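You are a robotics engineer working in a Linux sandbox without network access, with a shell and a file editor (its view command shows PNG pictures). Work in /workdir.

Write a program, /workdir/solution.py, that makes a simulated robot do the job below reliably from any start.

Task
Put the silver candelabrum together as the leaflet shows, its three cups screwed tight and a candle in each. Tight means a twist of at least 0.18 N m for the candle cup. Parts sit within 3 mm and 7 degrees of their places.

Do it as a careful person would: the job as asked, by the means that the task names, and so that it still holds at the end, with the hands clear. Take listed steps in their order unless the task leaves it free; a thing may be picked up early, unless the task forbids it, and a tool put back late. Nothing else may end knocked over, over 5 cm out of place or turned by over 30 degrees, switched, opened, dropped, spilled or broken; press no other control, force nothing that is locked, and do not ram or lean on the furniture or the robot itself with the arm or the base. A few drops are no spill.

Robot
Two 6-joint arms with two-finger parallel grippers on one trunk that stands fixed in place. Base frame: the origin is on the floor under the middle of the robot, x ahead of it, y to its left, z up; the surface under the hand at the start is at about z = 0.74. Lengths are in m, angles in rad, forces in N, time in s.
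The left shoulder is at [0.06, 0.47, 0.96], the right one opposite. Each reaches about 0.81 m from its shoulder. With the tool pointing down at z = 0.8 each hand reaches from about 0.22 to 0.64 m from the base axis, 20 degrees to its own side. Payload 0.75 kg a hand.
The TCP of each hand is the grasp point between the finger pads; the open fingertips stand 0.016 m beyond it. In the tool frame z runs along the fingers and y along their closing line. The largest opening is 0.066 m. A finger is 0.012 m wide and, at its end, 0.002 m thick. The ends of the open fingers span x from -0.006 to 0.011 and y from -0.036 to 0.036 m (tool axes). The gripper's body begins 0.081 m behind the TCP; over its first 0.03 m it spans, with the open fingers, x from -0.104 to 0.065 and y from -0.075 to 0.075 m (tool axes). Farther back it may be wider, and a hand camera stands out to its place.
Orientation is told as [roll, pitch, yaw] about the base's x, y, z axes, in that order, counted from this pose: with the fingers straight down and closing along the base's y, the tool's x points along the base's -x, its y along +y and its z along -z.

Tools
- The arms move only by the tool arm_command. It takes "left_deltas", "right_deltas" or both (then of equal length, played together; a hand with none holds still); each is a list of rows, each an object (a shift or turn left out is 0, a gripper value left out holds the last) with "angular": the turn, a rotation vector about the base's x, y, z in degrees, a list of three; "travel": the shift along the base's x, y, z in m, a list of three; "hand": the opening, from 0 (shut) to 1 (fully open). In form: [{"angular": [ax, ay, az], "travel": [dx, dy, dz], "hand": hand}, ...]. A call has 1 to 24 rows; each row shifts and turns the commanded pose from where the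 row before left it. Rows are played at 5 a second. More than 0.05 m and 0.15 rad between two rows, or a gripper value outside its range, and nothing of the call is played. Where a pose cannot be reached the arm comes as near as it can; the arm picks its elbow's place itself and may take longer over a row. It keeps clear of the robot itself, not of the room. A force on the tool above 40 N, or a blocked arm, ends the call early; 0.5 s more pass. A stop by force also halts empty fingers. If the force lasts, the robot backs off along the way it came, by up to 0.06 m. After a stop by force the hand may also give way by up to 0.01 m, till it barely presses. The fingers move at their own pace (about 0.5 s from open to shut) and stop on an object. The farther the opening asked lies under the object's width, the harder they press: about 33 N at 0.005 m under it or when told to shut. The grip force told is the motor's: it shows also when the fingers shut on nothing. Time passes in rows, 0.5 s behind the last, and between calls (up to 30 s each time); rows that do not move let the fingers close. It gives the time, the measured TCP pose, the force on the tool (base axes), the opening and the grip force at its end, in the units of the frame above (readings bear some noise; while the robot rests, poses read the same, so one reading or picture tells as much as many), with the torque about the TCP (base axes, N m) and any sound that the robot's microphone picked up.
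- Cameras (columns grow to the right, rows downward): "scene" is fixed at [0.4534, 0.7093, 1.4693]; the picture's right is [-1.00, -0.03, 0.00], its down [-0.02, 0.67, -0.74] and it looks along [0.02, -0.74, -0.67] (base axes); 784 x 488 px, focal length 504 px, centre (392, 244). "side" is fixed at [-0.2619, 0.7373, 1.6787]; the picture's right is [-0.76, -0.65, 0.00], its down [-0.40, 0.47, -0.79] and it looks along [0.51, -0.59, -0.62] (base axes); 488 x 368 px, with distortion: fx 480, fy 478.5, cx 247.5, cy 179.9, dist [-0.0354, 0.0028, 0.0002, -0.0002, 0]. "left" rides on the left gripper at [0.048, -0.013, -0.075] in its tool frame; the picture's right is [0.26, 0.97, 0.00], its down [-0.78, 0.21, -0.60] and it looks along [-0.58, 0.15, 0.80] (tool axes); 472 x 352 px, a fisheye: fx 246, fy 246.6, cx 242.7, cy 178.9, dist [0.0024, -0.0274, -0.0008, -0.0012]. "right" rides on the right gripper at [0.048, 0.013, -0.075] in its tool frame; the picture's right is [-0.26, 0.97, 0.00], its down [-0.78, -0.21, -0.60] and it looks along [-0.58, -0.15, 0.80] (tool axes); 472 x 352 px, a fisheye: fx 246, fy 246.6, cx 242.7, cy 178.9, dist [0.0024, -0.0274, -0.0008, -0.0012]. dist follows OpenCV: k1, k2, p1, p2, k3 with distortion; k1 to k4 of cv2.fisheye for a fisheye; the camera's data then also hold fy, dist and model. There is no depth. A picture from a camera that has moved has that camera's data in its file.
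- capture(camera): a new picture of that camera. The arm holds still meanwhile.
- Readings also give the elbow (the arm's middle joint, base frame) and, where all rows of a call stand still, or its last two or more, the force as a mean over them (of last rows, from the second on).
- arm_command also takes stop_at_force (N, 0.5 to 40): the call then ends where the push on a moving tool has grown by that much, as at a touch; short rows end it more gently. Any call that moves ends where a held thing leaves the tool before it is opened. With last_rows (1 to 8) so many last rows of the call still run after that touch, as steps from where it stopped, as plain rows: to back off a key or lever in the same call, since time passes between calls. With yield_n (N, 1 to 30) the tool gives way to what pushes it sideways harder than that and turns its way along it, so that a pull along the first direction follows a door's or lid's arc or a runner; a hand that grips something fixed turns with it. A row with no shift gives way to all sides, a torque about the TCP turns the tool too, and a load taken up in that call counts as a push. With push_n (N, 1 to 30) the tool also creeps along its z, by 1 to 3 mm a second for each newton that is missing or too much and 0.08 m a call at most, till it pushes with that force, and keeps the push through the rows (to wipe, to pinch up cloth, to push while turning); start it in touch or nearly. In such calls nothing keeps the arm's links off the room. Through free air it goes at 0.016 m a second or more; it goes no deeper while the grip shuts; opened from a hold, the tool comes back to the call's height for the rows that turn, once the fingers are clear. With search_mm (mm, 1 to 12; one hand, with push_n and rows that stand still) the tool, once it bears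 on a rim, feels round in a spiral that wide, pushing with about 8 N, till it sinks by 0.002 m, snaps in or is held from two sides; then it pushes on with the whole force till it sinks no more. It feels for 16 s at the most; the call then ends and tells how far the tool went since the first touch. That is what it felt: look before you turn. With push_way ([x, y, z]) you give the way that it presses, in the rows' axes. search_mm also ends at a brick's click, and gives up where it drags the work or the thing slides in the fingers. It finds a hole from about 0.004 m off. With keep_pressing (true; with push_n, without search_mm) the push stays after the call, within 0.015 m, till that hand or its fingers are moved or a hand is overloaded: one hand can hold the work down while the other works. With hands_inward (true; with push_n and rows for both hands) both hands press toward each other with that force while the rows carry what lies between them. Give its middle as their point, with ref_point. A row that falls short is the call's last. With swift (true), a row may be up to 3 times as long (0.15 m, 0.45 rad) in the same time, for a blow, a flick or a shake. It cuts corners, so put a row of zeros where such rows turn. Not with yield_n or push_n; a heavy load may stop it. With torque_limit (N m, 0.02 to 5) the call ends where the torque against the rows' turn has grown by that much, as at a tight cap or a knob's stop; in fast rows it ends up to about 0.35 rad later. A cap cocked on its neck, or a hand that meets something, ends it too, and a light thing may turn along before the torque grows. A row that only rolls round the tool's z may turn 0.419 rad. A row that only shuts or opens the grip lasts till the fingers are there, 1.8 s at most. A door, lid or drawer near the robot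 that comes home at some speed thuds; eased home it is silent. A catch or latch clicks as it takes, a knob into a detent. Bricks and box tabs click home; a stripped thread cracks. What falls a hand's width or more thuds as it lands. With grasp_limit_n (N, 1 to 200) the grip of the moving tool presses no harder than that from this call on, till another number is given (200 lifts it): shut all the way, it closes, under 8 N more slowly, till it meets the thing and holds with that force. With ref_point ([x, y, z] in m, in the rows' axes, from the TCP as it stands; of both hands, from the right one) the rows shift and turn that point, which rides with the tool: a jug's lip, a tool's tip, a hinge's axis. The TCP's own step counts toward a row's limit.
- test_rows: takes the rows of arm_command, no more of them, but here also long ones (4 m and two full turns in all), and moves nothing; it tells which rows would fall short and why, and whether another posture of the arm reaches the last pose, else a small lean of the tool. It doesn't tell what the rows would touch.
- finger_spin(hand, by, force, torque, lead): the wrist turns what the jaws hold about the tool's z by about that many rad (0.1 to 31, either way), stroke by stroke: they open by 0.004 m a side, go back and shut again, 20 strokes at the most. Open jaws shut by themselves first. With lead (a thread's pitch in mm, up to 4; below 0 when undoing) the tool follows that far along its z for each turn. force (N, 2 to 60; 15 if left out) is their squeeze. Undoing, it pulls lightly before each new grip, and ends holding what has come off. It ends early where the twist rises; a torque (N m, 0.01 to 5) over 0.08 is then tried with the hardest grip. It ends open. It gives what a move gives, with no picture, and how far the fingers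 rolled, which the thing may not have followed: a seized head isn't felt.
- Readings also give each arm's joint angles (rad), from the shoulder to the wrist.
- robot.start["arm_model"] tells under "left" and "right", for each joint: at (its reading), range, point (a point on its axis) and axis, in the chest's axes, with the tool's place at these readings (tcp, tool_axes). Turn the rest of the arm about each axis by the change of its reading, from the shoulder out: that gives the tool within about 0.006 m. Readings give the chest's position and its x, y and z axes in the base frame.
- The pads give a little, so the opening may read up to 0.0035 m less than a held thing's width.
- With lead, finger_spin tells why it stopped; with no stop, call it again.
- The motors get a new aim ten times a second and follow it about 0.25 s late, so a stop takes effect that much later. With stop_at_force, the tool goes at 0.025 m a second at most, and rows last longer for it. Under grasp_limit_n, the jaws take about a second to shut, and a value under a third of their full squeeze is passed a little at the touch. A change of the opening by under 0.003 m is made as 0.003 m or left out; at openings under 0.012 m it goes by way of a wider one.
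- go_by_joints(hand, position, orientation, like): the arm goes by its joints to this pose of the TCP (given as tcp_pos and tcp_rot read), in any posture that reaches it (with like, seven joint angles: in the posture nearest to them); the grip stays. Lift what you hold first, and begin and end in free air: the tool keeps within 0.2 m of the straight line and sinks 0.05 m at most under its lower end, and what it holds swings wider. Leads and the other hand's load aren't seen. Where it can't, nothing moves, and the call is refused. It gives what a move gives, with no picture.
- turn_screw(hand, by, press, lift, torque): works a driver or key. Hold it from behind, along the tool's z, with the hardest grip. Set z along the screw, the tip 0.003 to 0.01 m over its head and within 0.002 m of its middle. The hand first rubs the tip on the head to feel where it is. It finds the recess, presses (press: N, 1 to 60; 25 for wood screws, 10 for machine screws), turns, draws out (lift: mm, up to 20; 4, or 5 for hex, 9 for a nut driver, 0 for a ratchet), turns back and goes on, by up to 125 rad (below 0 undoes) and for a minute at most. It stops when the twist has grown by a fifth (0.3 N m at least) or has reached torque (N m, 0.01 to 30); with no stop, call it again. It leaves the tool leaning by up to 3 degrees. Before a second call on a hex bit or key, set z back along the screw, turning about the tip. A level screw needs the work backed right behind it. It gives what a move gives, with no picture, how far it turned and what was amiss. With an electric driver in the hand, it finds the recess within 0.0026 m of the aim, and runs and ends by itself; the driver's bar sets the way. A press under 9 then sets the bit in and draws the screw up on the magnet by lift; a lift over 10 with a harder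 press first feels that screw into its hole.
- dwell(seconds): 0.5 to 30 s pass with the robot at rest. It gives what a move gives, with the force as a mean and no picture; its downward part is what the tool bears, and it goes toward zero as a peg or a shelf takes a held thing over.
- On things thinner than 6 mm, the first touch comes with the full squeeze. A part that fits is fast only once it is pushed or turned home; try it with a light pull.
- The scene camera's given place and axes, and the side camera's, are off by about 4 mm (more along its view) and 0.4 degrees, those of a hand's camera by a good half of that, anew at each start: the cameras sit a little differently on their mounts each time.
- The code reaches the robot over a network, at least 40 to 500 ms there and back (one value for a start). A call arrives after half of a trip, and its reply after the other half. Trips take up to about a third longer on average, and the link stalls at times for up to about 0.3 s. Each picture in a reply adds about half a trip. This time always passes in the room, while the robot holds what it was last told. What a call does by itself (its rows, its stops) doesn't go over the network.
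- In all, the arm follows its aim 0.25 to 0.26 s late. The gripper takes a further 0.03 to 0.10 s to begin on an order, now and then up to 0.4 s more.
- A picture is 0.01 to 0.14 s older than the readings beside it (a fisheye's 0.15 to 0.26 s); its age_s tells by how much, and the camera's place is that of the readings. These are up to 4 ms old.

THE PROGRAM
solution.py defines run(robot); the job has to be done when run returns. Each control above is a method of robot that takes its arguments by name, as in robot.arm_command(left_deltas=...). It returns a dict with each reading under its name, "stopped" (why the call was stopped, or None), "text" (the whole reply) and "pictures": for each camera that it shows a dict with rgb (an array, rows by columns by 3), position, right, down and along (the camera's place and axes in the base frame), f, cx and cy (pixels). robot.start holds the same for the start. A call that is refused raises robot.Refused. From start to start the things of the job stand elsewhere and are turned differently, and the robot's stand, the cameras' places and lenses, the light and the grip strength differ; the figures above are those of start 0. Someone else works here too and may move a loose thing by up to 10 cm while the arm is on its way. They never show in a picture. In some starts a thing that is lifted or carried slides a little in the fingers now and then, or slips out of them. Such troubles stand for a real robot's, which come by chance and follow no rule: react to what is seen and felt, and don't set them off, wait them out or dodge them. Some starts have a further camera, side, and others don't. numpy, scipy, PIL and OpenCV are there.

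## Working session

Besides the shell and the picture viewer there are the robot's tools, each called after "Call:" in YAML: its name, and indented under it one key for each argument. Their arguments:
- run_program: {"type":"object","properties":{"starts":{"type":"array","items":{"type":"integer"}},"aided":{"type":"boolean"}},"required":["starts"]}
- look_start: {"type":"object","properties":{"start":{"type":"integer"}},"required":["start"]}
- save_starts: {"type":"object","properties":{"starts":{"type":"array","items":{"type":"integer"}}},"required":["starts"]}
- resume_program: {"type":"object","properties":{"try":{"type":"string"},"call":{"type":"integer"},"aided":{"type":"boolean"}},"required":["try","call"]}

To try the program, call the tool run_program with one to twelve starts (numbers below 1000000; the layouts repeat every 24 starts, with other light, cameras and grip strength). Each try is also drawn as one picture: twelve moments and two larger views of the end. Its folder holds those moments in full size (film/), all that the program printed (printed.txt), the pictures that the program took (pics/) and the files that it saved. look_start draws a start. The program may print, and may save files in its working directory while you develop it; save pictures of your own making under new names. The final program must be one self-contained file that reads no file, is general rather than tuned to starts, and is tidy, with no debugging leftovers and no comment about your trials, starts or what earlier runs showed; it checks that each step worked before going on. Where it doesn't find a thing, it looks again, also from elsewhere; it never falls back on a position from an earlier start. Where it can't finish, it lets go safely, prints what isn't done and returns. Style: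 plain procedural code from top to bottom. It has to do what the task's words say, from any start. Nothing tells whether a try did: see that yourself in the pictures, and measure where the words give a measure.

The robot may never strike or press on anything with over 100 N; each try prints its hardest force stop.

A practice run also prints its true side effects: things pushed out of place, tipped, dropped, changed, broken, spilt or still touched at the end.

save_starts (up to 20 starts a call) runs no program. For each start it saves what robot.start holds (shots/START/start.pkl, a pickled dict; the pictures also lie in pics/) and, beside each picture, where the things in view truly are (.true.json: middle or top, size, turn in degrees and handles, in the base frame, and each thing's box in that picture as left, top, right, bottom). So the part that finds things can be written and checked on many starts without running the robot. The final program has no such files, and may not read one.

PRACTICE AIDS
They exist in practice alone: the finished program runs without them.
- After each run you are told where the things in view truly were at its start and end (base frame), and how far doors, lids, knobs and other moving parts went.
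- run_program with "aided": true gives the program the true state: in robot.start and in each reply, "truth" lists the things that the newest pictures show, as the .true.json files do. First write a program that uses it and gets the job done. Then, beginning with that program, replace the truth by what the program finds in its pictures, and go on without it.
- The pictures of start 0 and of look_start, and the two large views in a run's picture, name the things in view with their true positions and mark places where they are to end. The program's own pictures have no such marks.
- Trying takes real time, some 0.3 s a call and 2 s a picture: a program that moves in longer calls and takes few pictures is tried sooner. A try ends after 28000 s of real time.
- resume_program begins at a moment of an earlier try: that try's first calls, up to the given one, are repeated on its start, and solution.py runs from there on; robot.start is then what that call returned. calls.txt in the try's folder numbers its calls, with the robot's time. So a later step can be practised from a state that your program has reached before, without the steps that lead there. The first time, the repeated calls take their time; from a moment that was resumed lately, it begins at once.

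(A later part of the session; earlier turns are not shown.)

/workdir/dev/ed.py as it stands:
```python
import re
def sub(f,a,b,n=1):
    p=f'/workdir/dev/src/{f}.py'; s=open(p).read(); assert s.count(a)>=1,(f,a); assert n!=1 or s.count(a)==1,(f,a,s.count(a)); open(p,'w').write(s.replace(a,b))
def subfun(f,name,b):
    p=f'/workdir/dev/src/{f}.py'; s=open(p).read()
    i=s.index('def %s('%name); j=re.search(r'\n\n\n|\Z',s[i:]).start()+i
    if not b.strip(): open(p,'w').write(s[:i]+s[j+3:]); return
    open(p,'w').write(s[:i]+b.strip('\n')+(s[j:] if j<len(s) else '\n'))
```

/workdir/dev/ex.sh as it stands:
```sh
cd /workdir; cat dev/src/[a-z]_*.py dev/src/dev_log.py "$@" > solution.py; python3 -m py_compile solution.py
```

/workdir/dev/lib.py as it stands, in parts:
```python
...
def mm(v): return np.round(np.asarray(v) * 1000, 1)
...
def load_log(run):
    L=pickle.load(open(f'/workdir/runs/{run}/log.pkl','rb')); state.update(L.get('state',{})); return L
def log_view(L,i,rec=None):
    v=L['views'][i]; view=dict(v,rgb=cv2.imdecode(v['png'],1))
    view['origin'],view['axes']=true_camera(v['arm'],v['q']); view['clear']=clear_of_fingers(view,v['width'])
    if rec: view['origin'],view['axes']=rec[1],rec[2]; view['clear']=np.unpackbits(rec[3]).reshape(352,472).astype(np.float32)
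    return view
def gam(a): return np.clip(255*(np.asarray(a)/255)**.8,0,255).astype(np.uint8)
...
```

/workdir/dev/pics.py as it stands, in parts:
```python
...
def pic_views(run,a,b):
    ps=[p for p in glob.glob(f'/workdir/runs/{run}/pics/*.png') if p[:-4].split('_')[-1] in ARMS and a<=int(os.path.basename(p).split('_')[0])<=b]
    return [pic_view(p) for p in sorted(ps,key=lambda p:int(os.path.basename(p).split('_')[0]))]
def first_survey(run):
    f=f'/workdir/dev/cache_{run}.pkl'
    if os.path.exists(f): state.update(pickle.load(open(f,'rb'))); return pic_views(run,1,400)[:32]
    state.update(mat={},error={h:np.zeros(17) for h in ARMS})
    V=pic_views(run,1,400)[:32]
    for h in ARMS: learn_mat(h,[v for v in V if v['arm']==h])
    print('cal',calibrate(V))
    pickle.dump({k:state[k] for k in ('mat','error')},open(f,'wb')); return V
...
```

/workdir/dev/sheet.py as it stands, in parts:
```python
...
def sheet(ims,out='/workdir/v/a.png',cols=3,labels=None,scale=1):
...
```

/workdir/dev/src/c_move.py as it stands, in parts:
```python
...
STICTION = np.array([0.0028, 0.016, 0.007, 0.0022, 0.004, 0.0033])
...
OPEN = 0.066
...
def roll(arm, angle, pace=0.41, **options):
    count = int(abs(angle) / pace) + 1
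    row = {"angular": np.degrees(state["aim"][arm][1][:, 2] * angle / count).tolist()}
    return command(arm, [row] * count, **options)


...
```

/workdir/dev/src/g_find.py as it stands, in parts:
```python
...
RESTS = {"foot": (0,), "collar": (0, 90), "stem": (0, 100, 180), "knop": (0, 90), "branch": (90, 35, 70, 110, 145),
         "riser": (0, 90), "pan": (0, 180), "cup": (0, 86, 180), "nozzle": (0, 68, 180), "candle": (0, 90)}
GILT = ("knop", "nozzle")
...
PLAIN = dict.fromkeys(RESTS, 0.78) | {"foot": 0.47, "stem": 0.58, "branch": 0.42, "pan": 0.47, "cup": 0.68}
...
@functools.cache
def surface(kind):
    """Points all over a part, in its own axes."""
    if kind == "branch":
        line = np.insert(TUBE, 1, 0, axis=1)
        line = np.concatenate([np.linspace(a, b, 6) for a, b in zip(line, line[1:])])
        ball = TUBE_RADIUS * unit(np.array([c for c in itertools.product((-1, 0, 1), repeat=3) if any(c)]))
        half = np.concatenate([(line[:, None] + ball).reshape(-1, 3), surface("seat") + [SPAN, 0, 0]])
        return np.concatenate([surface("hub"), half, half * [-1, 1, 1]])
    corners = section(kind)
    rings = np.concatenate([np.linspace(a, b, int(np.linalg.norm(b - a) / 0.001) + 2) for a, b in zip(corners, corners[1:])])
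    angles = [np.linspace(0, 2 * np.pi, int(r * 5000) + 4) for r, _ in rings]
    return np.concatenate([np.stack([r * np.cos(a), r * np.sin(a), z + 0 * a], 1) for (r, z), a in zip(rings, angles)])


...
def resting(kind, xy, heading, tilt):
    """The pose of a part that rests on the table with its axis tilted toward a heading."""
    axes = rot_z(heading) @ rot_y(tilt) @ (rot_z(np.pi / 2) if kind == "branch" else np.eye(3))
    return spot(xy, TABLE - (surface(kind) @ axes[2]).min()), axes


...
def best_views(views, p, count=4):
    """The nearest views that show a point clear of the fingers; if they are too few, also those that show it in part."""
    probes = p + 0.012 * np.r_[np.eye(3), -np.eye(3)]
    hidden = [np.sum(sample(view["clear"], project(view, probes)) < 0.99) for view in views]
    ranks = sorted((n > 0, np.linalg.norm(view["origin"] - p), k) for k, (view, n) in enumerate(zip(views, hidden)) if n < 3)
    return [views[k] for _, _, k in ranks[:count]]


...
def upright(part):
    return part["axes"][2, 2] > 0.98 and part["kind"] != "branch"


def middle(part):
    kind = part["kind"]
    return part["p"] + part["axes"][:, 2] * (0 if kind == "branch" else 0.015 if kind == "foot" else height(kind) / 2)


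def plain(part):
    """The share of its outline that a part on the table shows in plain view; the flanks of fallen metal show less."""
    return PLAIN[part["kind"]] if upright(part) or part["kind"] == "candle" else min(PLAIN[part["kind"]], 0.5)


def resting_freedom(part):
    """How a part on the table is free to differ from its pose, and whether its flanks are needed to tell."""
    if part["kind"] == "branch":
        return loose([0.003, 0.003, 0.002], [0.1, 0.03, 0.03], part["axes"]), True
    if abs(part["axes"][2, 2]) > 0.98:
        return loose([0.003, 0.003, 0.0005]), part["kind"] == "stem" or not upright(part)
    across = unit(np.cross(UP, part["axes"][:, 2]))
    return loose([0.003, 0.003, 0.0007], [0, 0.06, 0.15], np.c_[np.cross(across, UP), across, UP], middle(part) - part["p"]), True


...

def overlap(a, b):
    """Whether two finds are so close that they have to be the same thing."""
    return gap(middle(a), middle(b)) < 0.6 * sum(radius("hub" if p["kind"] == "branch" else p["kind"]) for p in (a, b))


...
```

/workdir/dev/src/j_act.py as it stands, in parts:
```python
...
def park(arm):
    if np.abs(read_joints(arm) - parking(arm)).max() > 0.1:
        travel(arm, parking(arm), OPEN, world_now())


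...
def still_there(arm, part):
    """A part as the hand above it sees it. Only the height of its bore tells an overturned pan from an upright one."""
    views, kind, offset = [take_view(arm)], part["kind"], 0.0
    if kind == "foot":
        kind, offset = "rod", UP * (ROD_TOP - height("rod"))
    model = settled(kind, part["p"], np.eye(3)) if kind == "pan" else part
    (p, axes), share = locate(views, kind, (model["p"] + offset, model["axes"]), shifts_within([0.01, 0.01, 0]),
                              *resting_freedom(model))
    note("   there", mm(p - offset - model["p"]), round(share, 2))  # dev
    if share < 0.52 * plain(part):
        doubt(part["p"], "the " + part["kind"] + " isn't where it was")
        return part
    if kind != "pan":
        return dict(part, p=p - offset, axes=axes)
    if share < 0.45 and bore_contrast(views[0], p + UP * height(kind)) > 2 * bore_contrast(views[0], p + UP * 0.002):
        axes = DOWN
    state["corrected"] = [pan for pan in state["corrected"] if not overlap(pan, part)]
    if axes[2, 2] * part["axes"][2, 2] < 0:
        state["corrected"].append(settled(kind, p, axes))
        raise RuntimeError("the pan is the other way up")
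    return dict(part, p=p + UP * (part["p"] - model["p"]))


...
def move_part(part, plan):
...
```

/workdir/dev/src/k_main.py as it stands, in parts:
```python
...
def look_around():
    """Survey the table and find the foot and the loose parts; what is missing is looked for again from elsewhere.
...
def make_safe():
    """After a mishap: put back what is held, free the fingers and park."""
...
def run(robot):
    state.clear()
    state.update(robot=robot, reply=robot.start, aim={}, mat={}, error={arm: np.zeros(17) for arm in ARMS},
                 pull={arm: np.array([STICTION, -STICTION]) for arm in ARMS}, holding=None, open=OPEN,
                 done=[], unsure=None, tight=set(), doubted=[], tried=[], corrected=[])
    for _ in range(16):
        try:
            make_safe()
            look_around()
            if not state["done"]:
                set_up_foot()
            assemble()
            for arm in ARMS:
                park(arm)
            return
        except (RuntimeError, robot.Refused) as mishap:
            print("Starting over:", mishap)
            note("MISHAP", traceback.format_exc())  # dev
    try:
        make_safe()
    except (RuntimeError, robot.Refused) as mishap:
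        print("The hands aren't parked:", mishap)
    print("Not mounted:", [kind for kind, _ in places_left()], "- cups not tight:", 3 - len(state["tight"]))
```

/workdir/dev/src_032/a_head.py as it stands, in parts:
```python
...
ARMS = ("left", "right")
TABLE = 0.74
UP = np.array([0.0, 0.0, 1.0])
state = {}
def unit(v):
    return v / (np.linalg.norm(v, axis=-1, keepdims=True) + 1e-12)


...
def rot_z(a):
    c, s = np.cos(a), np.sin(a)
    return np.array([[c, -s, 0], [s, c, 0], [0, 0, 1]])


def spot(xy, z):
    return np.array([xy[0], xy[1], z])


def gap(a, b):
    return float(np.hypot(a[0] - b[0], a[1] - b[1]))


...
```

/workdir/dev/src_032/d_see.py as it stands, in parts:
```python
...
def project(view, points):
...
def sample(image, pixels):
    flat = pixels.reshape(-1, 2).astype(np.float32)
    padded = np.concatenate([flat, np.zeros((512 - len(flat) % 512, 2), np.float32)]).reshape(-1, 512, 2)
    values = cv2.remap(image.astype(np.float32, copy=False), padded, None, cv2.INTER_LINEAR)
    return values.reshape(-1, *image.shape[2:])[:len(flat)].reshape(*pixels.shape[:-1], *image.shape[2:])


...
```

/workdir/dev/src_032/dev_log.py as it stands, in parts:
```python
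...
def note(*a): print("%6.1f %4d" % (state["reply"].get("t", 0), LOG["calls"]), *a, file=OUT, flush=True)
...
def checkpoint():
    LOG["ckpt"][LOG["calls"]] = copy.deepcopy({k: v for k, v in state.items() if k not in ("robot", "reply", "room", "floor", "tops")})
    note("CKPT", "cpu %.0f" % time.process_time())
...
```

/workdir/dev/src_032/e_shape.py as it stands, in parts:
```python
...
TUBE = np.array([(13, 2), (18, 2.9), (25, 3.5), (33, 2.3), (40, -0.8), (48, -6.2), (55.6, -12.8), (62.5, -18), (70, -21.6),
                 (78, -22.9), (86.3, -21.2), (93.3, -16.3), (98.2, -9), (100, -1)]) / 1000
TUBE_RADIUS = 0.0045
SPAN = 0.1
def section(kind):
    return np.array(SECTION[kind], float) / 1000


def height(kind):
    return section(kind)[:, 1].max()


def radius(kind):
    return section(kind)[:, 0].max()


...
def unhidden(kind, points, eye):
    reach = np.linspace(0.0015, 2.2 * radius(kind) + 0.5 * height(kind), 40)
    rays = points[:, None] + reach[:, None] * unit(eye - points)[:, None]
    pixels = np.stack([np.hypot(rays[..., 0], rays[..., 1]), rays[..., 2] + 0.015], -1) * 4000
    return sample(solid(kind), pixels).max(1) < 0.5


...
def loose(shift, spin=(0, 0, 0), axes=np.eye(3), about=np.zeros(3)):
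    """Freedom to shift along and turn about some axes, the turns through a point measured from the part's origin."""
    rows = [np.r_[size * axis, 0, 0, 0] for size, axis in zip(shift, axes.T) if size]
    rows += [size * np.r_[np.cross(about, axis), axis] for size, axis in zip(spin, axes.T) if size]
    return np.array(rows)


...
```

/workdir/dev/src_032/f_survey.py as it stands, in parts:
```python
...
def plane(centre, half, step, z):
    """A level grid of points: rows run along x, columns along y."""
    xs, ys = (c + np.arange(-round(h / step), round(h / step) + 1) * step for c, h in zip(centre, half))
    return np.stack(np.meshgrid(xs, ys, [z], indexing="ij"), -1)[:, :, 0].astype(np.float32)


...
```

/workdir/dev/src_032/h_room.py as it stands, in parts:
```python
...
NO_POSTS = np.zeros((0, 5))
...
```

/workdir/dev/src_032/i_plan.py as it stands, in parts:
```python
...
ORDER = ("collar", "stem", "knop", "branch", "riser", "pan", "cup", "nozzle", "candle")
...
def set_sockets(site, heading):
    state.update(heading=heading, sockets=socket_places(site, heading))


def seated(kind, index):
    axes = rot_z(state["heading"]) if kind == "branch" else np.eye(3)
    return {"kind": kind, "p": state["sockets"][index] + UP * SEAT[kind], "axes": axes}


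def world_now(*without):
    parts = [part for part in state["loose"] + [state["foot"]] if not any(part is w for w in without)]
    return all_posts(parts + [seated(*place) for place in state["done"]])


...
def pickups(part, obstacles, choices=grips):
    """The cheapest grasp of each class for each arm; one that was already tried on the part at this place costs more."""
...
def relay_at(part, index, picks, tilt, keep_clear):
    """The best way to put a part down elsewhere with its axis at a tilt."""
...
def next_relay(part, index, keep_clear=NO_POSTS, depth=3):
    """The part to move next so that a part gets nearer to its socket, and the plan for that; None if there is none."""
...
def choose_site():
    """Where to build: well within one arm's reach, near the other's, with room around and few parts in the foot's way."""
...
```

View /workdir/v/a.png

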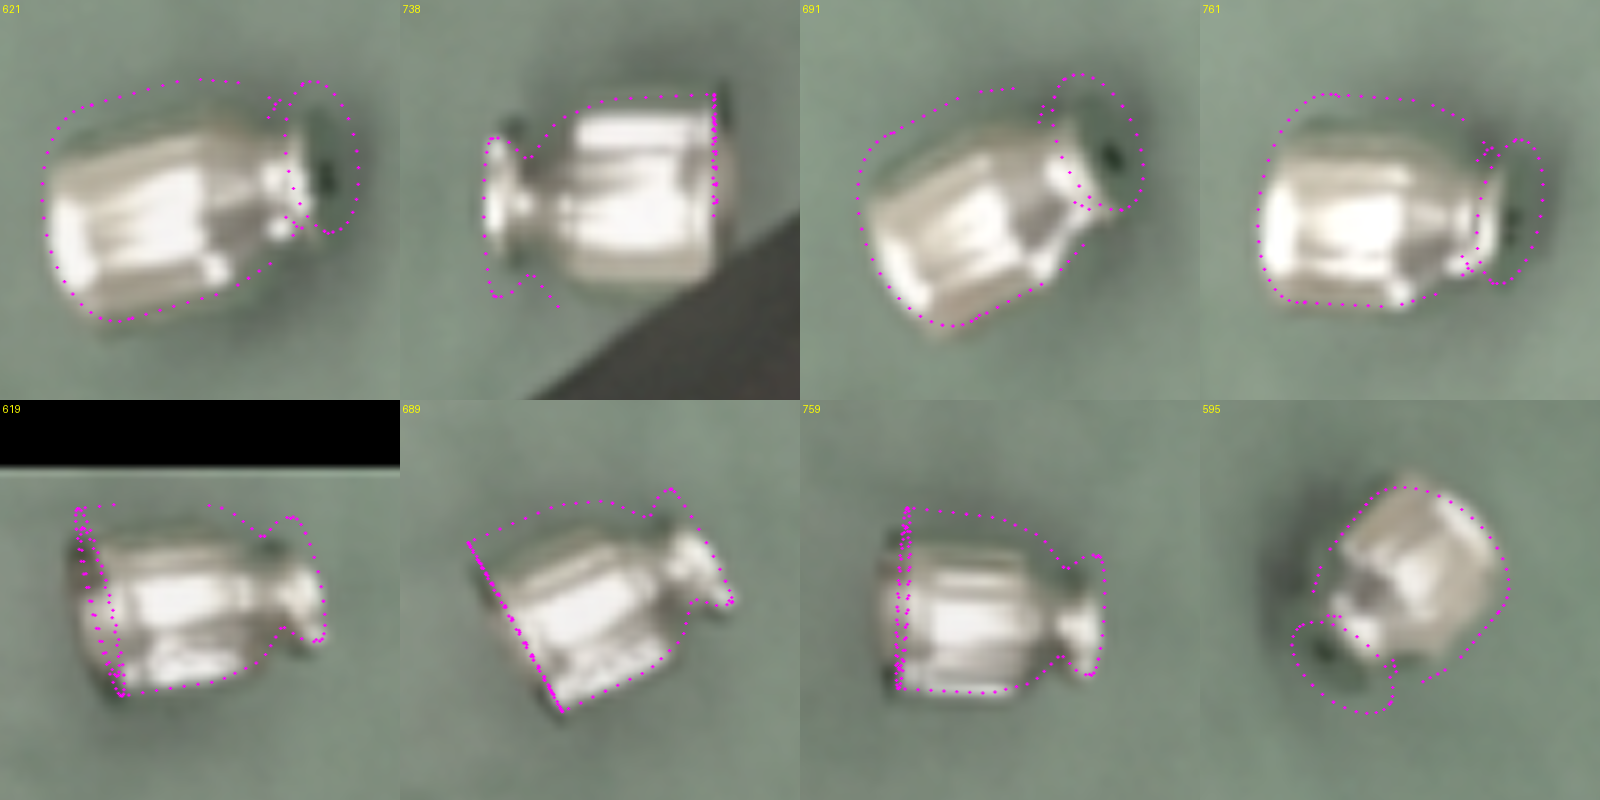

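```bash
cd /workdir && python3 - <<'E'
import glob,re,ast
for f in sorted(glob.glob('runs/*/out.txt')):
    seen=set()
    for l in open(f):
        if ' found [' in l:
            try: L=ast.literal_eval(l[l.index('found ')+6:].strip())
            except Exception as e: continue
            for it in L:
                if len(it)>2 and it[0]!='branch' and isinstance(it[2],float) and it[2]<0.95:
                    k=(it[0],round(it[1][0]/10),round(it[1][1]/10))
                    if k not in seen: seen.add(k); print(f.split('/')[1],l[:12],it)
E
cat runs/033_start111/printed.txt | grep -n Starting; cat runs/033_start89/printed.txt | grep -n Starting; for r in 033_start111 033_start89; do ls runs/$r/pics/*.png | xargs -n1 basename | sort -n | sed 's/.png//; s/_left/L/; s/_right/R/' | tr '\n' ' ' | fold -w 220; echo; done
```

```text
025_start30  724.6  358  ('candle', [582.0, 136.6], 0.0, 0.72)
029_start56 1670.0  845  ('candle', [422.3, 564.1], -0.03, 0.45)
029_start56 1784.8  901  ('candle', [353.3, 563.4], 0.01, 0.41)
029_start56 1899.3  957  ('candle', [426.1, 564.1], -0.05, 0.45)
030_start75  912.8  470  ('knop', [655.5, -607.8], -0.04, 0.34)
031_start70 2160.6 1120  ('cup', [617.7, 645.3], 0.1, 0.36)
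032_start87  432.0  224  ('cup', [569.9, -103.7], 0.0, 0.36)
032_start87  604.9  308  ('cup', [506.1, -84.1], -1.0, 0.46)
032_start94 2376.4 1155  ('nozzle', [243.5, -3.2], 0.23, 0.4)
032_start94 3037.9 1431  ('nozzle', [244.1, -12.3], 0.19, 0.39)
13:Starting over: stopped in row 6 (left hand): the held thing left the tool; the commanded pose is now the measured one
14:Starting over: stopped in row 7 (left hand): the held thing left the tool; the commanded pose is now the measured one
20:Starting over: the place for the candle isn't where it was
23:Starting over: the place for the candle isn't where it was
2:Starting over: stopped in row 4 (right hand): the held thing left the tool; the commanded pose is now the measured one
000L 000R 000_scene 000_side 012L 015L 017L 020L 022L 025L 027L 031L 033L 036L 038L 041L 043L 046L 048L 051L 055R 057R 060R 062R 065R 067R 070R 074R 076R 079R 081R 084R 086R 089R 091R 093R 099R 107R 116R 124R 134R 145R 1
47R 151R 161R 170R 179R 190L 199L 212L 219L 221L 223L 243L 246L 257L 259L 261L 278L 281L 288L 291L 293L 305L 310L 321L 323L 342L 344L 347L 356L 358L 360L 375L 380R 388R 391R 393R 406R 409R 418R 420R 422R 432R 434R 444R 4
46R 448R 457R 460R 473R 475R 477R 556R 576R 580R 582R 584R 592R 594R 596R 656R 668R 672L 688L 690L 692L 694L 696L 698L 700L 703L 705L 707L 709L 711L 713L 715L 717L 720L 723R 725R 727R 729R 731R 733R 735R 738R 740R 742R 7
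44R 746R 748R 750R 752R 754R 758L 771L 773L 775L 777L 779L 781L 783L 786L 788L 790L 792L 794L 796L 799L 801L 803L 806R 808R 810R 812R 814R 816R 818R 821R 823R 825R 827R 829R 831R 833R 835R 837R 841L 849L 851L 853L 921L 9
34L 940R 948R 950R 952R 961R 964R 976R 978R 980R 992R 994R 1004R 1006R 1008R 1017R 1022L 1034L 1036L 1038L 1044L 1056L 1058L 1060L 1062L 1064L 1066L 1068L 1071L 1073L 1075L 1077L 1079L 1081L 1083L 1085L 1087L 1090R 1092R
 1094R 1096R 1098R 1101R 1103R 1106R 1108R 1110R 1112R 1114R 1116R 1118R 1120R 1122R 1125R 1132R 1134R 1136R 1148R 1152R 1162R 1164R 1166R 1177R 1182L 1190L 1192L 1194L 1200L 1214L 1216L 1218L 1220L 1222L 1224L 1227L 122
9L 1231L 1233L 1235L 1237L 1240R 1242R 1244R 1246R 1248R 1250R 1252R 1255R 1257R 1259R 1261R 1263R 1265R 1270L 1283L 1285L 1287L 1297L 
000L 000R 000_scene 000_side 012L 015L 017L 020L 022L 025L 027L 031L 033L 036L 038L 041L 043L 046L 048L 051L 055R 057R 060R 062R 065R 067R 070R 074R 076R 079R 081R 084R 086R 089R 091R 093R 099R 111R 114R 117R 126R 135R 1
45R 156L 165L 167L 169L 187L 194R 213L 215L 217L 220L 222L 224L 226L 229L 231L 234L 236L 238L 240L 242L 244L 246L 250R 252R 254R 256R 258R 260R 262R 266R 268R 270R 272R 274R 277R 279R 281R 283R 288L 299L 301L 304L 316L 3
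21L 332L 334L 336L 349L 352L 361L 363L 365L 381L 383L 390L 392L 394L 408L 413R 423R 426R 428R 441R 444R 452R 454R 456R 468R 471R 480R 482R 484R 496R 499R 512R 514R 516R 591R 611R 615R 617R 619R 627R 629R 631R 704R 720R 7
23R 731R 733R 735R 812R 828R 831R 839R 841R 843R 852R 855R 862R 864R 866R 879R 884L 892L 894L 896L 906L 910R 921R 923R 925R 935R 938R 947R 949R 951R 962R 964R 966R 978R 981R 990R 992R 994R 1005R 
```

```bash
cd /workdir && cp -r dev/src dev/src_033 && cat > /tmp/g.py <<'E'
@functools.cache
def skin(kind):
    """Points all over a turned part and the normals there, in its own axes."""
    corners, found = section(kind), []
    for a, b in zip(corners, corners[1:]):
        inward, outward = unit(b - a)
        for r, z in np.linspace(a, b, int(np.linalg.norm(b - a) / 0.001) + 2):
            angles = np.linspace(0, 2 * np.pi, int(r * 5000) + 4)
            out = np.stack([np.cos(angles), np.sin(angles), 0 * angles], 1)
            found.append((r * out + z * UP, outward * out - inward * UP))
    return [np.concatenate(column) for column in zip(*found)]


def silhouette(view, part, half):
    """What a view shows of a part, drawn in mm on the level plane through its middle.

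    Silver that mirrors the mat can't be told from it and is left out.
    """
    kind, axes, centre = part["kind"], part["axes"], middle(part)
    (points, normals), eye = skin(kind), (view["origin"] - part["p"]) @ axes
    rays = unit(eye - points)
    facing = (rays * normals).sum(1)
    mirrored = (2 * facing[:, None] * normals - rays) @ axes[2]
    points = points[(facing > 0) & (mirrored > LIM if kind not in GILT + ("candle",) else True)]
    rays = part["p"] + points[unhidden(kind, points, eye)] @ axes.T - view["origin"]
    cells = 1000 * (view["origin"] - centre + rays * (centre[2] - view["origin"][2]) / rays[:, 2:])[:, :2]
    mask = np.zeros((2 * half + 1,) * 2, np.float32)
    mask[tuple(np.clip(np.round(cells).astype(int) + half, 0, 2 * half).T)] = 1
    return cv2.morphologyEx(mask, cv2.MORPH_CLOSE, np.ones((3, 3), np.uint8))


def fit_lying(views, part, swings):
    """Shift and swing a lying part onto the patch that it makes in the views. Returns it and how well they agree."""
    centre, half, search = middle(part), int(500 * height(part["kind"]) + 1000 * radius(part["kind"])) + 14, 12
    ground = plane(centre, [(half + search) / 1000] * 2, 0.001, centre[2])
    shows = wax if part["kind"] == "candle" else not_mat
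    patches = [sample(np.dstack([shows(view) * view["clear"], view["clear"]]), project(view, ground)) for view in views]
    options = []
    for swing in swings:
        turned = dict(part, p=centre + rot_z(swing) @ (part["p"] - centre), axes=rot_z(swing) @ part["axes"])
        both, either = 0.0, 50.0
        for view, patch in zip(views, patches):
            mask = silhouette(view, turned, half)
            around = cv2.dilate(mask, cv2.getStructuringElement(cv2.MORPH_ELLIPSE, (17, 17))) - mask
            both += cv2.matchTemplate(patch[..., 0], mask, cv2.TM_CCORR)
            either += cv2.matchTemplate(patch[..., 1], mask, cv2.TM_CCORR) + cv2.matchTemplate(patch[..., 0], around, cv2.TM_CCORR)
        _, top, _, (j, i) = cv2.minMaxLoc(both / either)
        options.append(dict(turned, p=turned["p"] + 0.001 * np.array([i - search, j - search, 0]), share=top))
    fit_lying.all = options
    return max(options, key=lambda option: option["share"])
LIM=0.0
def lying(kind,c,heading=0.0):
    p,axes=resting(kind,(0,0),heading,np.radians(RESTS[kind][1])); part=dict(kind=kind,p=p,axes=axes)
    return dict(part,p=p+spot(c-middle(part)[:2],0))
def over(view,part,size=300):
    half=int(500*height(part['kind'])+1000*radius(part['kind']))+14; c=middle(part)
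    g=plane(c,[half/1000]*2,0.001,c[2]); im=cv2.resize(gam(sample(view['rgb'],project(view,g))),(size,size),interpolation=cv2.INTER_CUBIC)
    for m,col in ((sample((wax if part['kind']=='candle' else not_mat)(view)*view['clear'],project(view,g)),(0,255,255)),(silhouette(view,part,half),(255,0,255))):
        cv2.drawContours(im,cv2.findContours((cv2.resize(m,(size,size))>.5).astype(np.uint8),cv2.RETR_LIST,cv2.CHAIN_APPROX_NONE)[0],-1,col,1)
    return im
E
cat > /tmp/t4.py <<'E'
exec(open('/workdir/dev/pics.py').read()); exec(open('/tmp/g.py').read())
import time
ims=[];lab=[]
def test(name,V,kind,c,show=True):
    global LIM
    part=lying(kind,np.array(c)); near=best_views(V,middle(part),4)
    for LIM in (-0.2,0.15,0.0):
        t=time.time(); f=fit_lying(near,part,np.radians(np.arange(0,360,10)))
        sc=np.array([o['share'] for o in fit_lying.all]); k=sc.argmax()
        print(name,kind,LIM,mm(middle(f)),'head %d iou %.2f opposite %.2f across %.2f'%(k*10,f['share'],np.roll(sc,-k)[15:22].max(),np.roll(sc,-k)[[9,27]].max()),'%.1fs'%(time.time()-t))
        if kind in GILT+('candle',): break
    if show:
        for v in near: ims.append(over(v,f,225)); lab.append(name)
run='035_start131'; first_survey(run); V=pic_views(run,558,625)
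test('131',V,'cup',(0.475,-0.553))
test('131 upright',V,'cup',(0.44,-0.40),False)
test('131 nozzle',V,'cup',(0.514,-0.327),False)
for run,call,kind,c in (('032_start87',224,'cup',(0.57,-0.104)),('032_start87',308,'cup',(0.506,-0.084)),('031_start70',1120,'cup',(0.618,0.645)),('025_start30',358,'candle',(0.582,0.137)),('029_start56',845,'candle',(0.422,0.564)),('030_start75',470,'knop',(0.6555,-0.608)),('032_start94',1155,'nozzle',(0.2435,-0.003))):
    L=load_log(run); ids=[i for i,v in enumerate(L['views']) if v['call']<=call][-32:]
    V=[log_view(L,i) for i in ids]
    f=[f for f in L['fits'] if f['call']==call and f['kind']==kind and gap(f['pose'][0],c)<0.002]
    if f: c=middle(dict(kind=kind,p=f[-1]['pose'][0],axes=f[-1]['pose'][1]))[:2]; print('old',mm(c),np.degrees(np.arctan2(*f[-1]['pose'][1][1::-1,2])))
    test(run[-2:]+'/%d'%call,V,kind,c)
sheet(ims,labels=lab,cols=8)
E
python3 /tmp/t4.py
```

```text
131 cup -0.2 [ 473.  -555.   756.7] head 10 iou 0.83 opposite 0.70 across 0.66 0.7s
131 cup 0.15 [ 473.  -555.   756.7] head 10 iou 0.70 opposite 0.62 across 0.61 0.7s
131 cup 0.0 [ 473.  -555.   756.7] head 10 iou 0.78 opposite 0.66 across 0.64 0.7s
131 upright cup -0.2 [ 436.  -398.   756.7] head 30 iou 0.64 opposite 0.62 across 0.61 0.6s
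131 upright cup 0.15 [ 441.  -401.   756.7] head 90 iou 0.59 opposite 0.53 across 0.57 0.6s
131 upright cup 0.0 [ 437.  -399.   756.7] head 40 iou 0.61 opposite 0.57 across 0.60 0.6s
131 nozzle cup -0.2 [ 513.  -321.   756.7] head 220 iou 0.61 opposite 0.61 across 0.60 0.6s
131 nozzle cup 0.15 [ 505.  -322.   756.7] head 270 iou 0.52 opposite 0.51 across 0.52 0.6s
131 nozzle cup 0.0 [ 507.  -323.   756.7] head 270 iou 0.56 opposite 0.55 across 0.55 0.6s
87/224 cup -0.2 [ 558.  -100.   756.7] head 170 iou 0.67 opposite 0.46 across 0.52 0.6s
87/224 cup 0.15 [ 558.  -100.   756.7] head 170 iou 0.59 opposite 0.43 across 0.49 0.6s
87/224 cup 0.0 [ 558.  -101.   756.7] head 170 iou 0.63 opposite 0.44 across 0.50 0.6s
87/308 cup -0.2 [508.  -91.  756.7] head 110 iou 0.68 opposite 0.67 across 0.64 0.6s
87/308 cup 0.15 [510.  -91.  756.7] head 120 iou 0.68 opposite 0.67 across 0.62 0.6s
87/308 cup 0.0 [510.  -91.  756.7] head 120 iou 0.69 opposite 0.68 across 0.63 0.6s
70/1120 cup -0.2 [606.  657.  756.7] head 160 iou 0.45 opposite 0.40 across 0.43 0.6s
70/1120 cup 0.15 [606.  657.  756.7] head 110 iou 0.42 opposite 0.35 across 0.36 0.6s
70/1120 cup 0.0 [606.  657.  756.7] head 120 iou 0.44 opposite 0.37 across 0.38 0.6s
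30/358 candle -0.2 [585.  125.  750.1] head 100 iou 0.59 opposite 0.55 across 0.27 0.9s
56/845 candle -0.2 [410.  571.  750.1] head 0 iou 0.47 opposite 0.46 across 0.35 0.9s
75/470 knop -0.2 [ 645.5 -611.   756.2] head 150 iou 0.65 opposite 0.56 across 0.57 0.5s
94/1155 nozzle -0.2 [255.5 -15.  756.3] head 0 iou 0.48 opposite 0.41 across 0.41 0.8s
```

View /workdir/v/a.png

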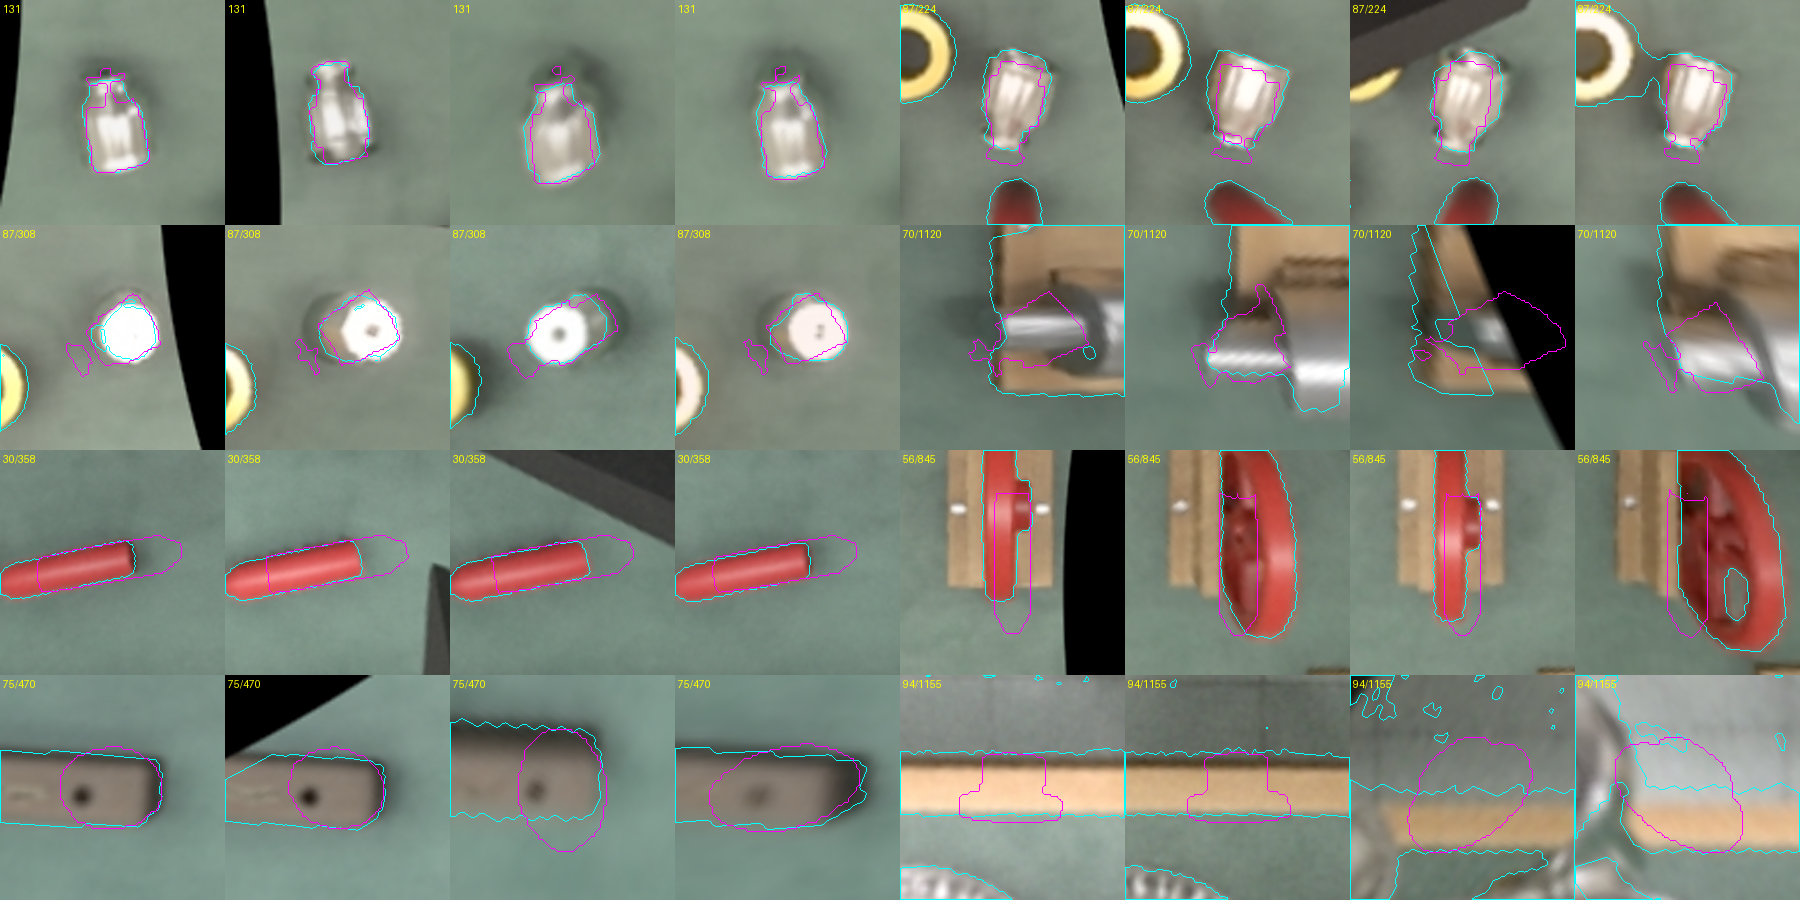

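```bash
cd /workdir && grep -n "# dev$" dev/src/g_find.py dev/src/k_main.py dev/src/j_act.py | cut -c1-220 && cat > /tmp/ed1.py <<'E'
exec(open('/workdir/dev/ed.py').read())
subfun('g_find','surface','''def surface(kind):
    """Points all over a part, in its own axes."""
    if kind != "branch":
        return skin(kind)[0]
    line = np.insert(TUBE, 1, 0, axis=1)
    line = np.concatenate([np.linspace(a, b, 6) for a, b in zip(line, line[1:])])
    ball = TUBE_RADIUS * unit(np.array([c for c in itertools.product((-1, 0, 1), repeat=3) if any(c)]))
    half = np.concatenate([(line[:, None] + ball).reshape(-1, 3), surface("seat") + [SPAN, 0, 0]])
    return np.concatenate([surface("hub"), half, half * [-1, 1, 1]])
''')
sub('g_find','@functools.cache\ndef surface(kind):','''@functools.cache
def skin(kind):
    """Points all over a turned part and the normals there, in its own axes."""
    corners, found = section(kind), []
    for a, b in zip(corners, corners[1:]):
        widening, rising = unit(b - a)
        for r, z in np.linspace(a, b, int(np.linalg.norm(b - a) / 0.001) + 2):
            angles = np.linspace(0, 2 * np.pi, int(r * 5000) + 4)
            out = np.stack([np.cos(angles), np.sin(angles), 0 * angles], 1)
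            found.append((r * out + z * UP, rising * out - widening * UP))
    return [np.concatenate(column) for column in zip(*found)]


@functools.cache
def surface(kind):''')
sub('g_find','''def middle(part):''','''def on_its_side(part):
    return abs(part["axes"][2, 2]) < 0.9 and part["kind"] != "branch"


def middle(part):''')
subfun('g_find','plain','''def plain(part):
    """The share of its outline that a part on the table shows in plain view; a fallen one shows less."""
    return PLAIN[part["kind"]] if upright(part) else min(PLAIN[part["kind"]], 0.5)
''')
subfun('g_find','resting_freedom','''def resting_freedom(part):
    """How the branch or a standing part is free to differ from its pose, and whether its flanks are needed to tell."""
    if part["kind"] == "branch":
        return loose([0.003, 0.003, 0.002], [0.1, 0.03, 0.03], part["axes"]), True
    return loose([0.003, 0.003, 0.0005]), part["kind"] == "stem" or not upright(part)
''')
sub('g_find','''def overlap(a, b):''','''def silhouette(view, part, half):
    """What a view shows of a part, drawn in mm on the level plane through its middle.

    Silver that mirrors the mat can't be told from it and is left out.
    """
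    kind, axes, centre = part["kind"], part["axes"], middle(part)
    (points, normals), eye = skin(kind), (view["origin"] - part["p"]) @ axes
    rays = unit(eye - points)
    facing = (rays * normals).sum(1)
    mirrors_room = (2 * facing[:, None] * normals - rays) @ axes[2] > -0.25
    points = points[(facing > 0) & (mirrors_room | (kind in GILT + ("candle",)))]
    rays = part["p"] + points[unhidden(kind, points, eye)] @ axes.T - view["origin"]
    cells = 1000 * (view["origin"] - centre + rays * (centre[2] - view["origin"][2]) / rays[:, 2:])[:, :2]
    mask = np.zeros((2 * half + 1,) * 2, np.float32)
    mask[tuple(np.clip(np.round(cells).astype(int) + half, 0, 2 * half).T)] = 1
    return cv2.morphologyEx(mask, cv2.MORPH_CLOSE, np.ones((3, 3), np.uint8))


def fit_on_side(views, part, swings):
    """Shift and swing a part that lies on its side onto the patch that it makes in the views.

    Returns it with their agreement as a share, on the scale of the outlines' shares.
    """
    kind, centre, search = part["kind"], middle(part), 14
    half = int(500 * height(kind) + 1000 * radius(kind)) + 14
    ground = plane(centre, [(half + search) / 1000] * 2, 0.001, centre[2])
    shows = wax if kind == "candle" else not_mat
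    patches = [[sample(image, project(view, ground)) for image in (shows(view) * view["clear"], view["clear"])] for view in views]
    options = []
    for swing in swings:
        swung = dict(part, p=centre + rot_z(swing) @ (part["p"] - centre), axes=rot_z(swing) @ part["axes"])
        both, either = 0.0, 30.0
        for view, (patch, clear) in zip(views, patches):
            mask = silhouette(view, swung, half)
            around = cv2.dilate(mask, cv2.getStructuringElement(cv2.MORPH_ELLIPSE, (17, 17))) - mask
            both += cv2.matchTemplate(patch, mask, cv2.TM_CCORR)
            either += cv2.matchTemplate(clear, mask, cv2.TM_CCORR) + cv2.matchTemplate(patch, around, cv2.TM_CCORR)
        _, agreement, _, (j, i) = cv2.minMaxLoc(both / either)
        options.append(dict(swung, p=swung["p"] + spot((i - search, j - search), 0) / 1000, share=agreement - 0.32))
    return max(options, key=lambda option: option["share"])


def overlap(a, b):''')
E
python3 /tmp/ed1.py; sed -n '/^def find_parts/,$p' dev/src/g_find.py; sed -n '/^def still_there/,/^def seize/p' dev/src/j_act.py
```

```text
dev/src/k_main.py:22:    note("found", [(p["kind"], mm(p["p"])[:2].tolist(), round(float(p["axes"][2, 2]), 2), round(p["share"], 2)) for p in state["loose"] + [foot]])  # dev
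dev/src/k_main.py:66:    note("site", mm(state["sockets"][0]), np.degrees(state["heading"]), state["busy"])  # dev
dev/src/k_main.py:159:            note("MISHAP", traceback.format_exc())  # dev
dev/src/j_act.py:48:    keep(views, kind, poses[0], pose, share, count)  # dev
dev/src/j_act.py:72:    note("   hold", mm(p - held["p"]), np.degrees(turn_between(held["axes"], axes)[1]).round(1), round(share, 2))  # dev
dev/src/j_act.py:101:    note("   there", mm(p - offset - model["p"]), round(share, 2))  # dev
dev/src/j_act.py:119:    note("take", kind, mm(part["p"]), arm, plan["grip"][0], round(plan["cost"], 1))  # dev
dev/src/j_act.py:131:    note("   gripped", gripped, state["reply"][arm + "_finger_force"])  # dev
dev/src/j_act.py:154:    note("set down", kind, mm(p))  # dev
dev/src/j_act.py:179:    note("   slid to", mm(p), mm(p - part["p"]), round(share, 2))  # dev
dev/src/j_act.py:186:    checkpoint()  # dev
dev/src/j_act.py:248:    note("   sight", pair, target, mm(p - expected), round(share, 2))  # dev
dev/src/j_act.py:276:        note("   rim", mm(carried(arm, point) - beside))  # dev
dev/src/j_act.py:297:        note("   slid", mm(reached - base - SEAT[kind]), mm(z - base - SEAT[kind]), mm(carried(arm, held["p"]) - here)[:2])  # dev
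dev/src/j_act.py:303:        note("   pressed", mm(carried(arm, held["p"])[2] - low))  # dev
dev/src/j_act.py:320:    note("   pans", np.round(np.sort(scores / len(ends))[[-1, -10, 90]], 2))  # dev
dev/src/j_act.py:330:    note("   heading", np.degrees([state["heading"], heading]).round(1), round(share, 2))  # dev
dev/src/j_act.py:342:    note("   seated", mm(p - place), round(share, 2))  # dev
dev/src/j_act.py:373:    checkpoint()  # dev
dev/src/j_act.py:379:        if tap.any(): note("   tap", mm(tap))  # dev
dev/src/j_act.py:423:        note("     snug", round(read_joints(arm)[5], 3), readings[-1], opening(arm), mm(tool(arm)[0]))  # dev
dev/src/j_act.py:457:    note("   between", mm(p - pose[0]), round(share, 2))  # dev
dev/src/j_act.py:479:        note("   stroke", free, round(read_joints(arm)[5], 2), state["reply"][arm + "_ft_torque"][2], opening(arm), mm(before - target), mm(carried(arm, CUP_PAD) - target))  # dev
dev/src/j_act.py:503:    note("   started", mm(carried(arm, point) - centre), state["reply"][arm + "_ft_torque"][2], opening(arm))  # dev
dev/src/j_act.py:511:    checkpoint()  # dev
dev/src/j_act.py:516:    note("reach for cup", index, arm)  # dev
dev/src/j_act.py:522:    note("   cup", mm(p - cup["p"]), round(share, 2))  # dev
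dev/src/j_act.py:548:        note("   turned", np.degrees([heading, best, read_joints(arm)[5] - before]).round(), state["reply"][arm + "_ft_torque"][2])  # dev
def find_parts(views, wanted, least):
    """The best matches on the table for so many parts of each kind.

    Poorer proposals and unusual rests are tried only for kinds that are still missing.
    """
    metal = fuse(views, not_mat, CELL, LEVELS, 0.33)[0]
    red = fuse(views, wax, CELL, LEVELS, 0.33)[0] if "candle" in wanted else None
    finds = []

    def missing(kind):
        return sum(p["kind"] == kind for p in choose(finds, wanted, 0.78)) < wanted[kind]

    for stage, kind in itertools.product(range(5), wanted):
        for tilt in RESTS[kind][stage:stage + 1] if missing(kind) else ():
            tries = 4 if kind in ("foot", "branch") else 12 + 2 * wanted[kind]
            for rank, (match, (p, axes)) in enumerate(proposals(red if kind == "candle" else metal, kind, tilt)):
                if rank >= tries * (5 if missing(kind) else 1):
                    break
                part = {"kind": kind, "p": p, "axes": axes}
                near = best_views(views, middle(part), 6 if kind == "branch" else 4)
                if len(near) > 1:
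                    part = refit(near, refit(near, part, 0.005), 0.003)
                    doubts = 0.3 * (not colour_fits(near, part)) + 0.05 * (stage > 0)
                    finds.append(dict(part, merit=part["share"] + 0.5 * match - doubts))
    return choose(finds, wanted, least)
def still_there(arm, part):
    """A part as the hand above it sees it. Only the height of its bore tells an overturned pan from an upright one."""
    views, kind, offset = [take_view(arm)], part["kind"], 0.0
    if kind == "foot":
        kind, offset = "rod", UP * (ROD_TOP - height("rod"))
    model = settled(kind, part["p"], np.eye(3)) if kind == "pan" else part
    (p, axes), share = locate(views, kind, (model["p"] + offset, model["axes"]), shifts_within([0.01, 0.01, 0]),
                              *resting_freedom(model))
    note("   there", mm(p - offset - model["p"]), round(share, 2))  # dev
    if share < 0.52 * plain(part):
        doubt(part["p"], "the " + part["kind"] + " isn't where it was")
        return part
    if kind != "pan":
        return dict(part, p=p - offset, axes=axes)
    if share < 0.45 and bore_contrast(views[0], p + UP * height(kind)) > 2 * bore_contrast(views[0], p + UP * 0.002):
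        axes = DOWN
    state["corrected"] = [pan for pan in state["corrected"] if not overlap(pan, part)]
    if axes[2, 2] * part["axes"][2, 2] < 0:
        state["corrected"].append(settled(kind, p, axes))
        raise RuntimeError("the pan is the other way up")
    return dict(part, p=p + UP * (part["p"] - model["p"]))


def seize(part, plan):
```

```bash
cd /workdir && python3 - <<'E'
exec(open('/workdir/dev/ed.py').read())
sub('k_main','except (RuntimeError, robot.Refused) as mishap:','except Exception as mishap:',2)
E
awk '$1>=470 && $1<=530{printf "%s:%s:%s ",$1,$2,substr($4,1,3)}' runs/035_start131/calls.txt | fold -w 200; echo
cat > dev/e30.py <<'E'
def fresh(robot):
    state.clear()
    state.update(robot=robot, reply=robot.start, aim={}, mat={}, error={arm: np.zeros(17) for arm in ARMS},
                 pull={arm: np.array([STICTION, -STICTION]) for arm in ARMS}, holding=None, open=OPEN,
                 done=[], unsure=None, tight=set(), doubted=[], tried=[], corrected=[])
def tilts(): note("TILTS", [(p["kind"], mm(middle(p))[:2].tolist(), round(float(p["axes"][2, 2]), 2), round(p.get("share", 0), 2)) for p in state["loose"] if not upright(p)])
def stand_all():
    for _ in range(6):
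        try:
            make_safe(); look_around(); tilts()
            fallen = [p for p in state["loose"] if not upright(p) and p["kind"] != "branch"]
            if not fallen: return
            for _ in range(14):
                fallen = [p for p in state["loose"] if not upright(p) and p["kind"] != "branch"]
                move = next(filter(None, (next_relay(p, 0) for p in fallen)), None)
                if move is None: break
                move_part(*move)
            tilts()
        except Exception: note("MISHAP", traceback.format_exc())
def main(robot):
    fresh(robot)
    if robot.start["t"] > 500:
        state.update(done=[(k, 0) for k in ORDER[:5]] + [("pan", i) for i in range(3)], busy="right")
        set_sockets(np.array([0.361, -0.066, TABLE]), np.radians(-39))
        real_map = map_room
        globals()["map_room"] = lambda views, parts: real_map(views, parts + [seated(*p) for p in state["done"]])
        stand_all()
        return
    make_safe(); look_around(); choose_site()
    set_sockets(state["foot"]["p"], state["heading"])
    for kind in ("collar", "stem", "knop", "riser", "nozzle", "candle", "cup"):
        for part in [p for p in state["loose"] if p["kind"] == kind]:
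            plans = [relay_at(part, 0, [k for k in pickups(part, world_now(part)) if k["grip"][0][1] >= 35], np.radians(s * RESTS[kind][1]), NO_POSTS) for s in (1, -1)]
            plan = min(plans, key=lambda p: p["total"])
            if plan["total"] < np.inf:
                try: move_part(part, plan)
                except Exception: note("MISHAP", traceback.format_exc()); make_safe(); look_around()
                break
    tilts()
    for arm in ARMS: park(arm)
    checkpoint()
    stand_all()
E
bash dev/ex.sh dev/e30.py
```

```text
470:913.2:arm 471:919.0:arm 472:920.7:arm 473:920.9:cap 474:924.7:arm 475:924.9:cap 476:927.5:arm 477:927.7:cap 478:929.1:arm 479:930.6:arm 480:931.7:arm 481:932.6:arm 482:933.6:arm 483:934.5:arm 484:
935.4:arm 485:939.5:arm 486:940.6:arm 487:942.3:arm 488:944.4:arm 489:944.6:cap 490:952.4:arm 491:953.5:arm 492:953.8:cap 493:955.1:arm 494:956.8:arm 495:958.2:arm 496:959.1:arm 497:960.1:arm 498:961.
0:arm 499:961.9:arm 500:963.7:arm 501:965.9:arm 502:966.8:go_ 503:967.6:go_ 504:969.0:arm 505:971.2:arm 506:974.2:arm 507:976.6:arm 508:980.2:arm 509:980.4:cap 510:984.0:arm 511:984.2:cap 512:988.0:ar
m 513:988.2:cap 514:991.2:arm 515:991.4:cap 516:994.0:arm 517:994.2:cap 518:997.0:arm 519:997.1:cap 520:1000.3:arm 521:1000.5:cap 522:1006.1:arm 523:1007.6:arm 524:1007.8:cap 525:1010.8:arm 526:1011.0
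:cap 527:1014.0:arm 528:1014.2:cap 529:1017.6:arm 530:1017.8:cap 
```

Call:
resume_program:
  try: "035_start123"
  call: 1

```text
start 123: the program ran to its end; ended at 1177 s after 580 calls; force stops 0; side effects: none; picture: runs/036_start123/film.png
truly, at the start (base frame, m): candelabrum foot middle [0.442, 0.041, 0.822], turned 8.0 degrees; reel collar middle [0.611, 0.033, 0.748], turned 125.0 degrees; fluted stem middle [0.335, 0.156, 0.764], turned -141.0 degrees; gilt knop middle [0.328, 0.011, 0.749], turned -47.0 degrees; silver branch middle [0.589, 0.224, 0.753], turned -113.0 degrees; plain riser middle [0.342, 0.418, 0.753], turned -151.0 degrees; drip pan middle [0.537, -0.403, 0.745], turned -121.0 degrees; gilt nozzle middle [0.44, -0.076, 0.751], turned 4.0 degrees; red candle middle [0.591, -0.138, 0.779], turned 60.0 degrees; drip pan middle [0.488, -0.237, 0.745], turned -88.0 degrees; gilt nozzle middle [0.412, -0.16, 0.751], turned -152.0 degrees; red candle middle [0.619, -0.026, 0.779], turned 26.0 degrees; drip pan middle [0.357, -0.418, 0.745], turned -134.0 degrees; gilt nozzle middle [0.58, -0.196, 0.751], turned -92.0 degrees; red candle middle [0.392, -0.335, 0.779], turned -50.0 degrees; candle cup middle [0.648, -0.098, 0.758], turned 134.0 degrees
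truly, at the end (base frame, m): candelabrum foot middle [0.442, 0.041, 0.822], turned 8.0 degrees; reel collar middle [0.611, 0.033, 0.748], turned 125.0 degrees; fluted stem middle [0.335, 0.156, 0.764], turned -141.0 degrees; gilt knop middle [0.45, 0.273, 0.749], turned -66.0 degrees; silver branch middle [0.589, 0.224, 0.753], turned -113.0 degrees; plain riser middle [0.342, 0.418, 0.753], turned -151.0 degrees; drip pan middle [0.537, -0.403, 0.745], turned -121.0 degrees; gilt nozzle middle [0.442, -0.483, 0.751], turned 56.0 degrees; red candle middle [0.591, -0.138, 0.779], turned 60.0 degrees; drip pan middle [0.488, -0.237, 0.745], turned -88.0 degrees; gilt nozzle middle [0.412, -0.16, 0.751], turned -152.0 degrees; red candle middle [0.619, -0.026, 0.779], turned 26.0 degrees; drip pan middle [0.357, -0.418, 0.745], turned -134.0 degrees; gilt nozzle middle [0.58, -0.196, 0.751], turned -92.0 degrees; red candle middle [0.392, -0.335, 0.779], turned -50.0 degrees; candle cup middle [0.648, -0.098, 0.758], turned 134.0 degrees
```

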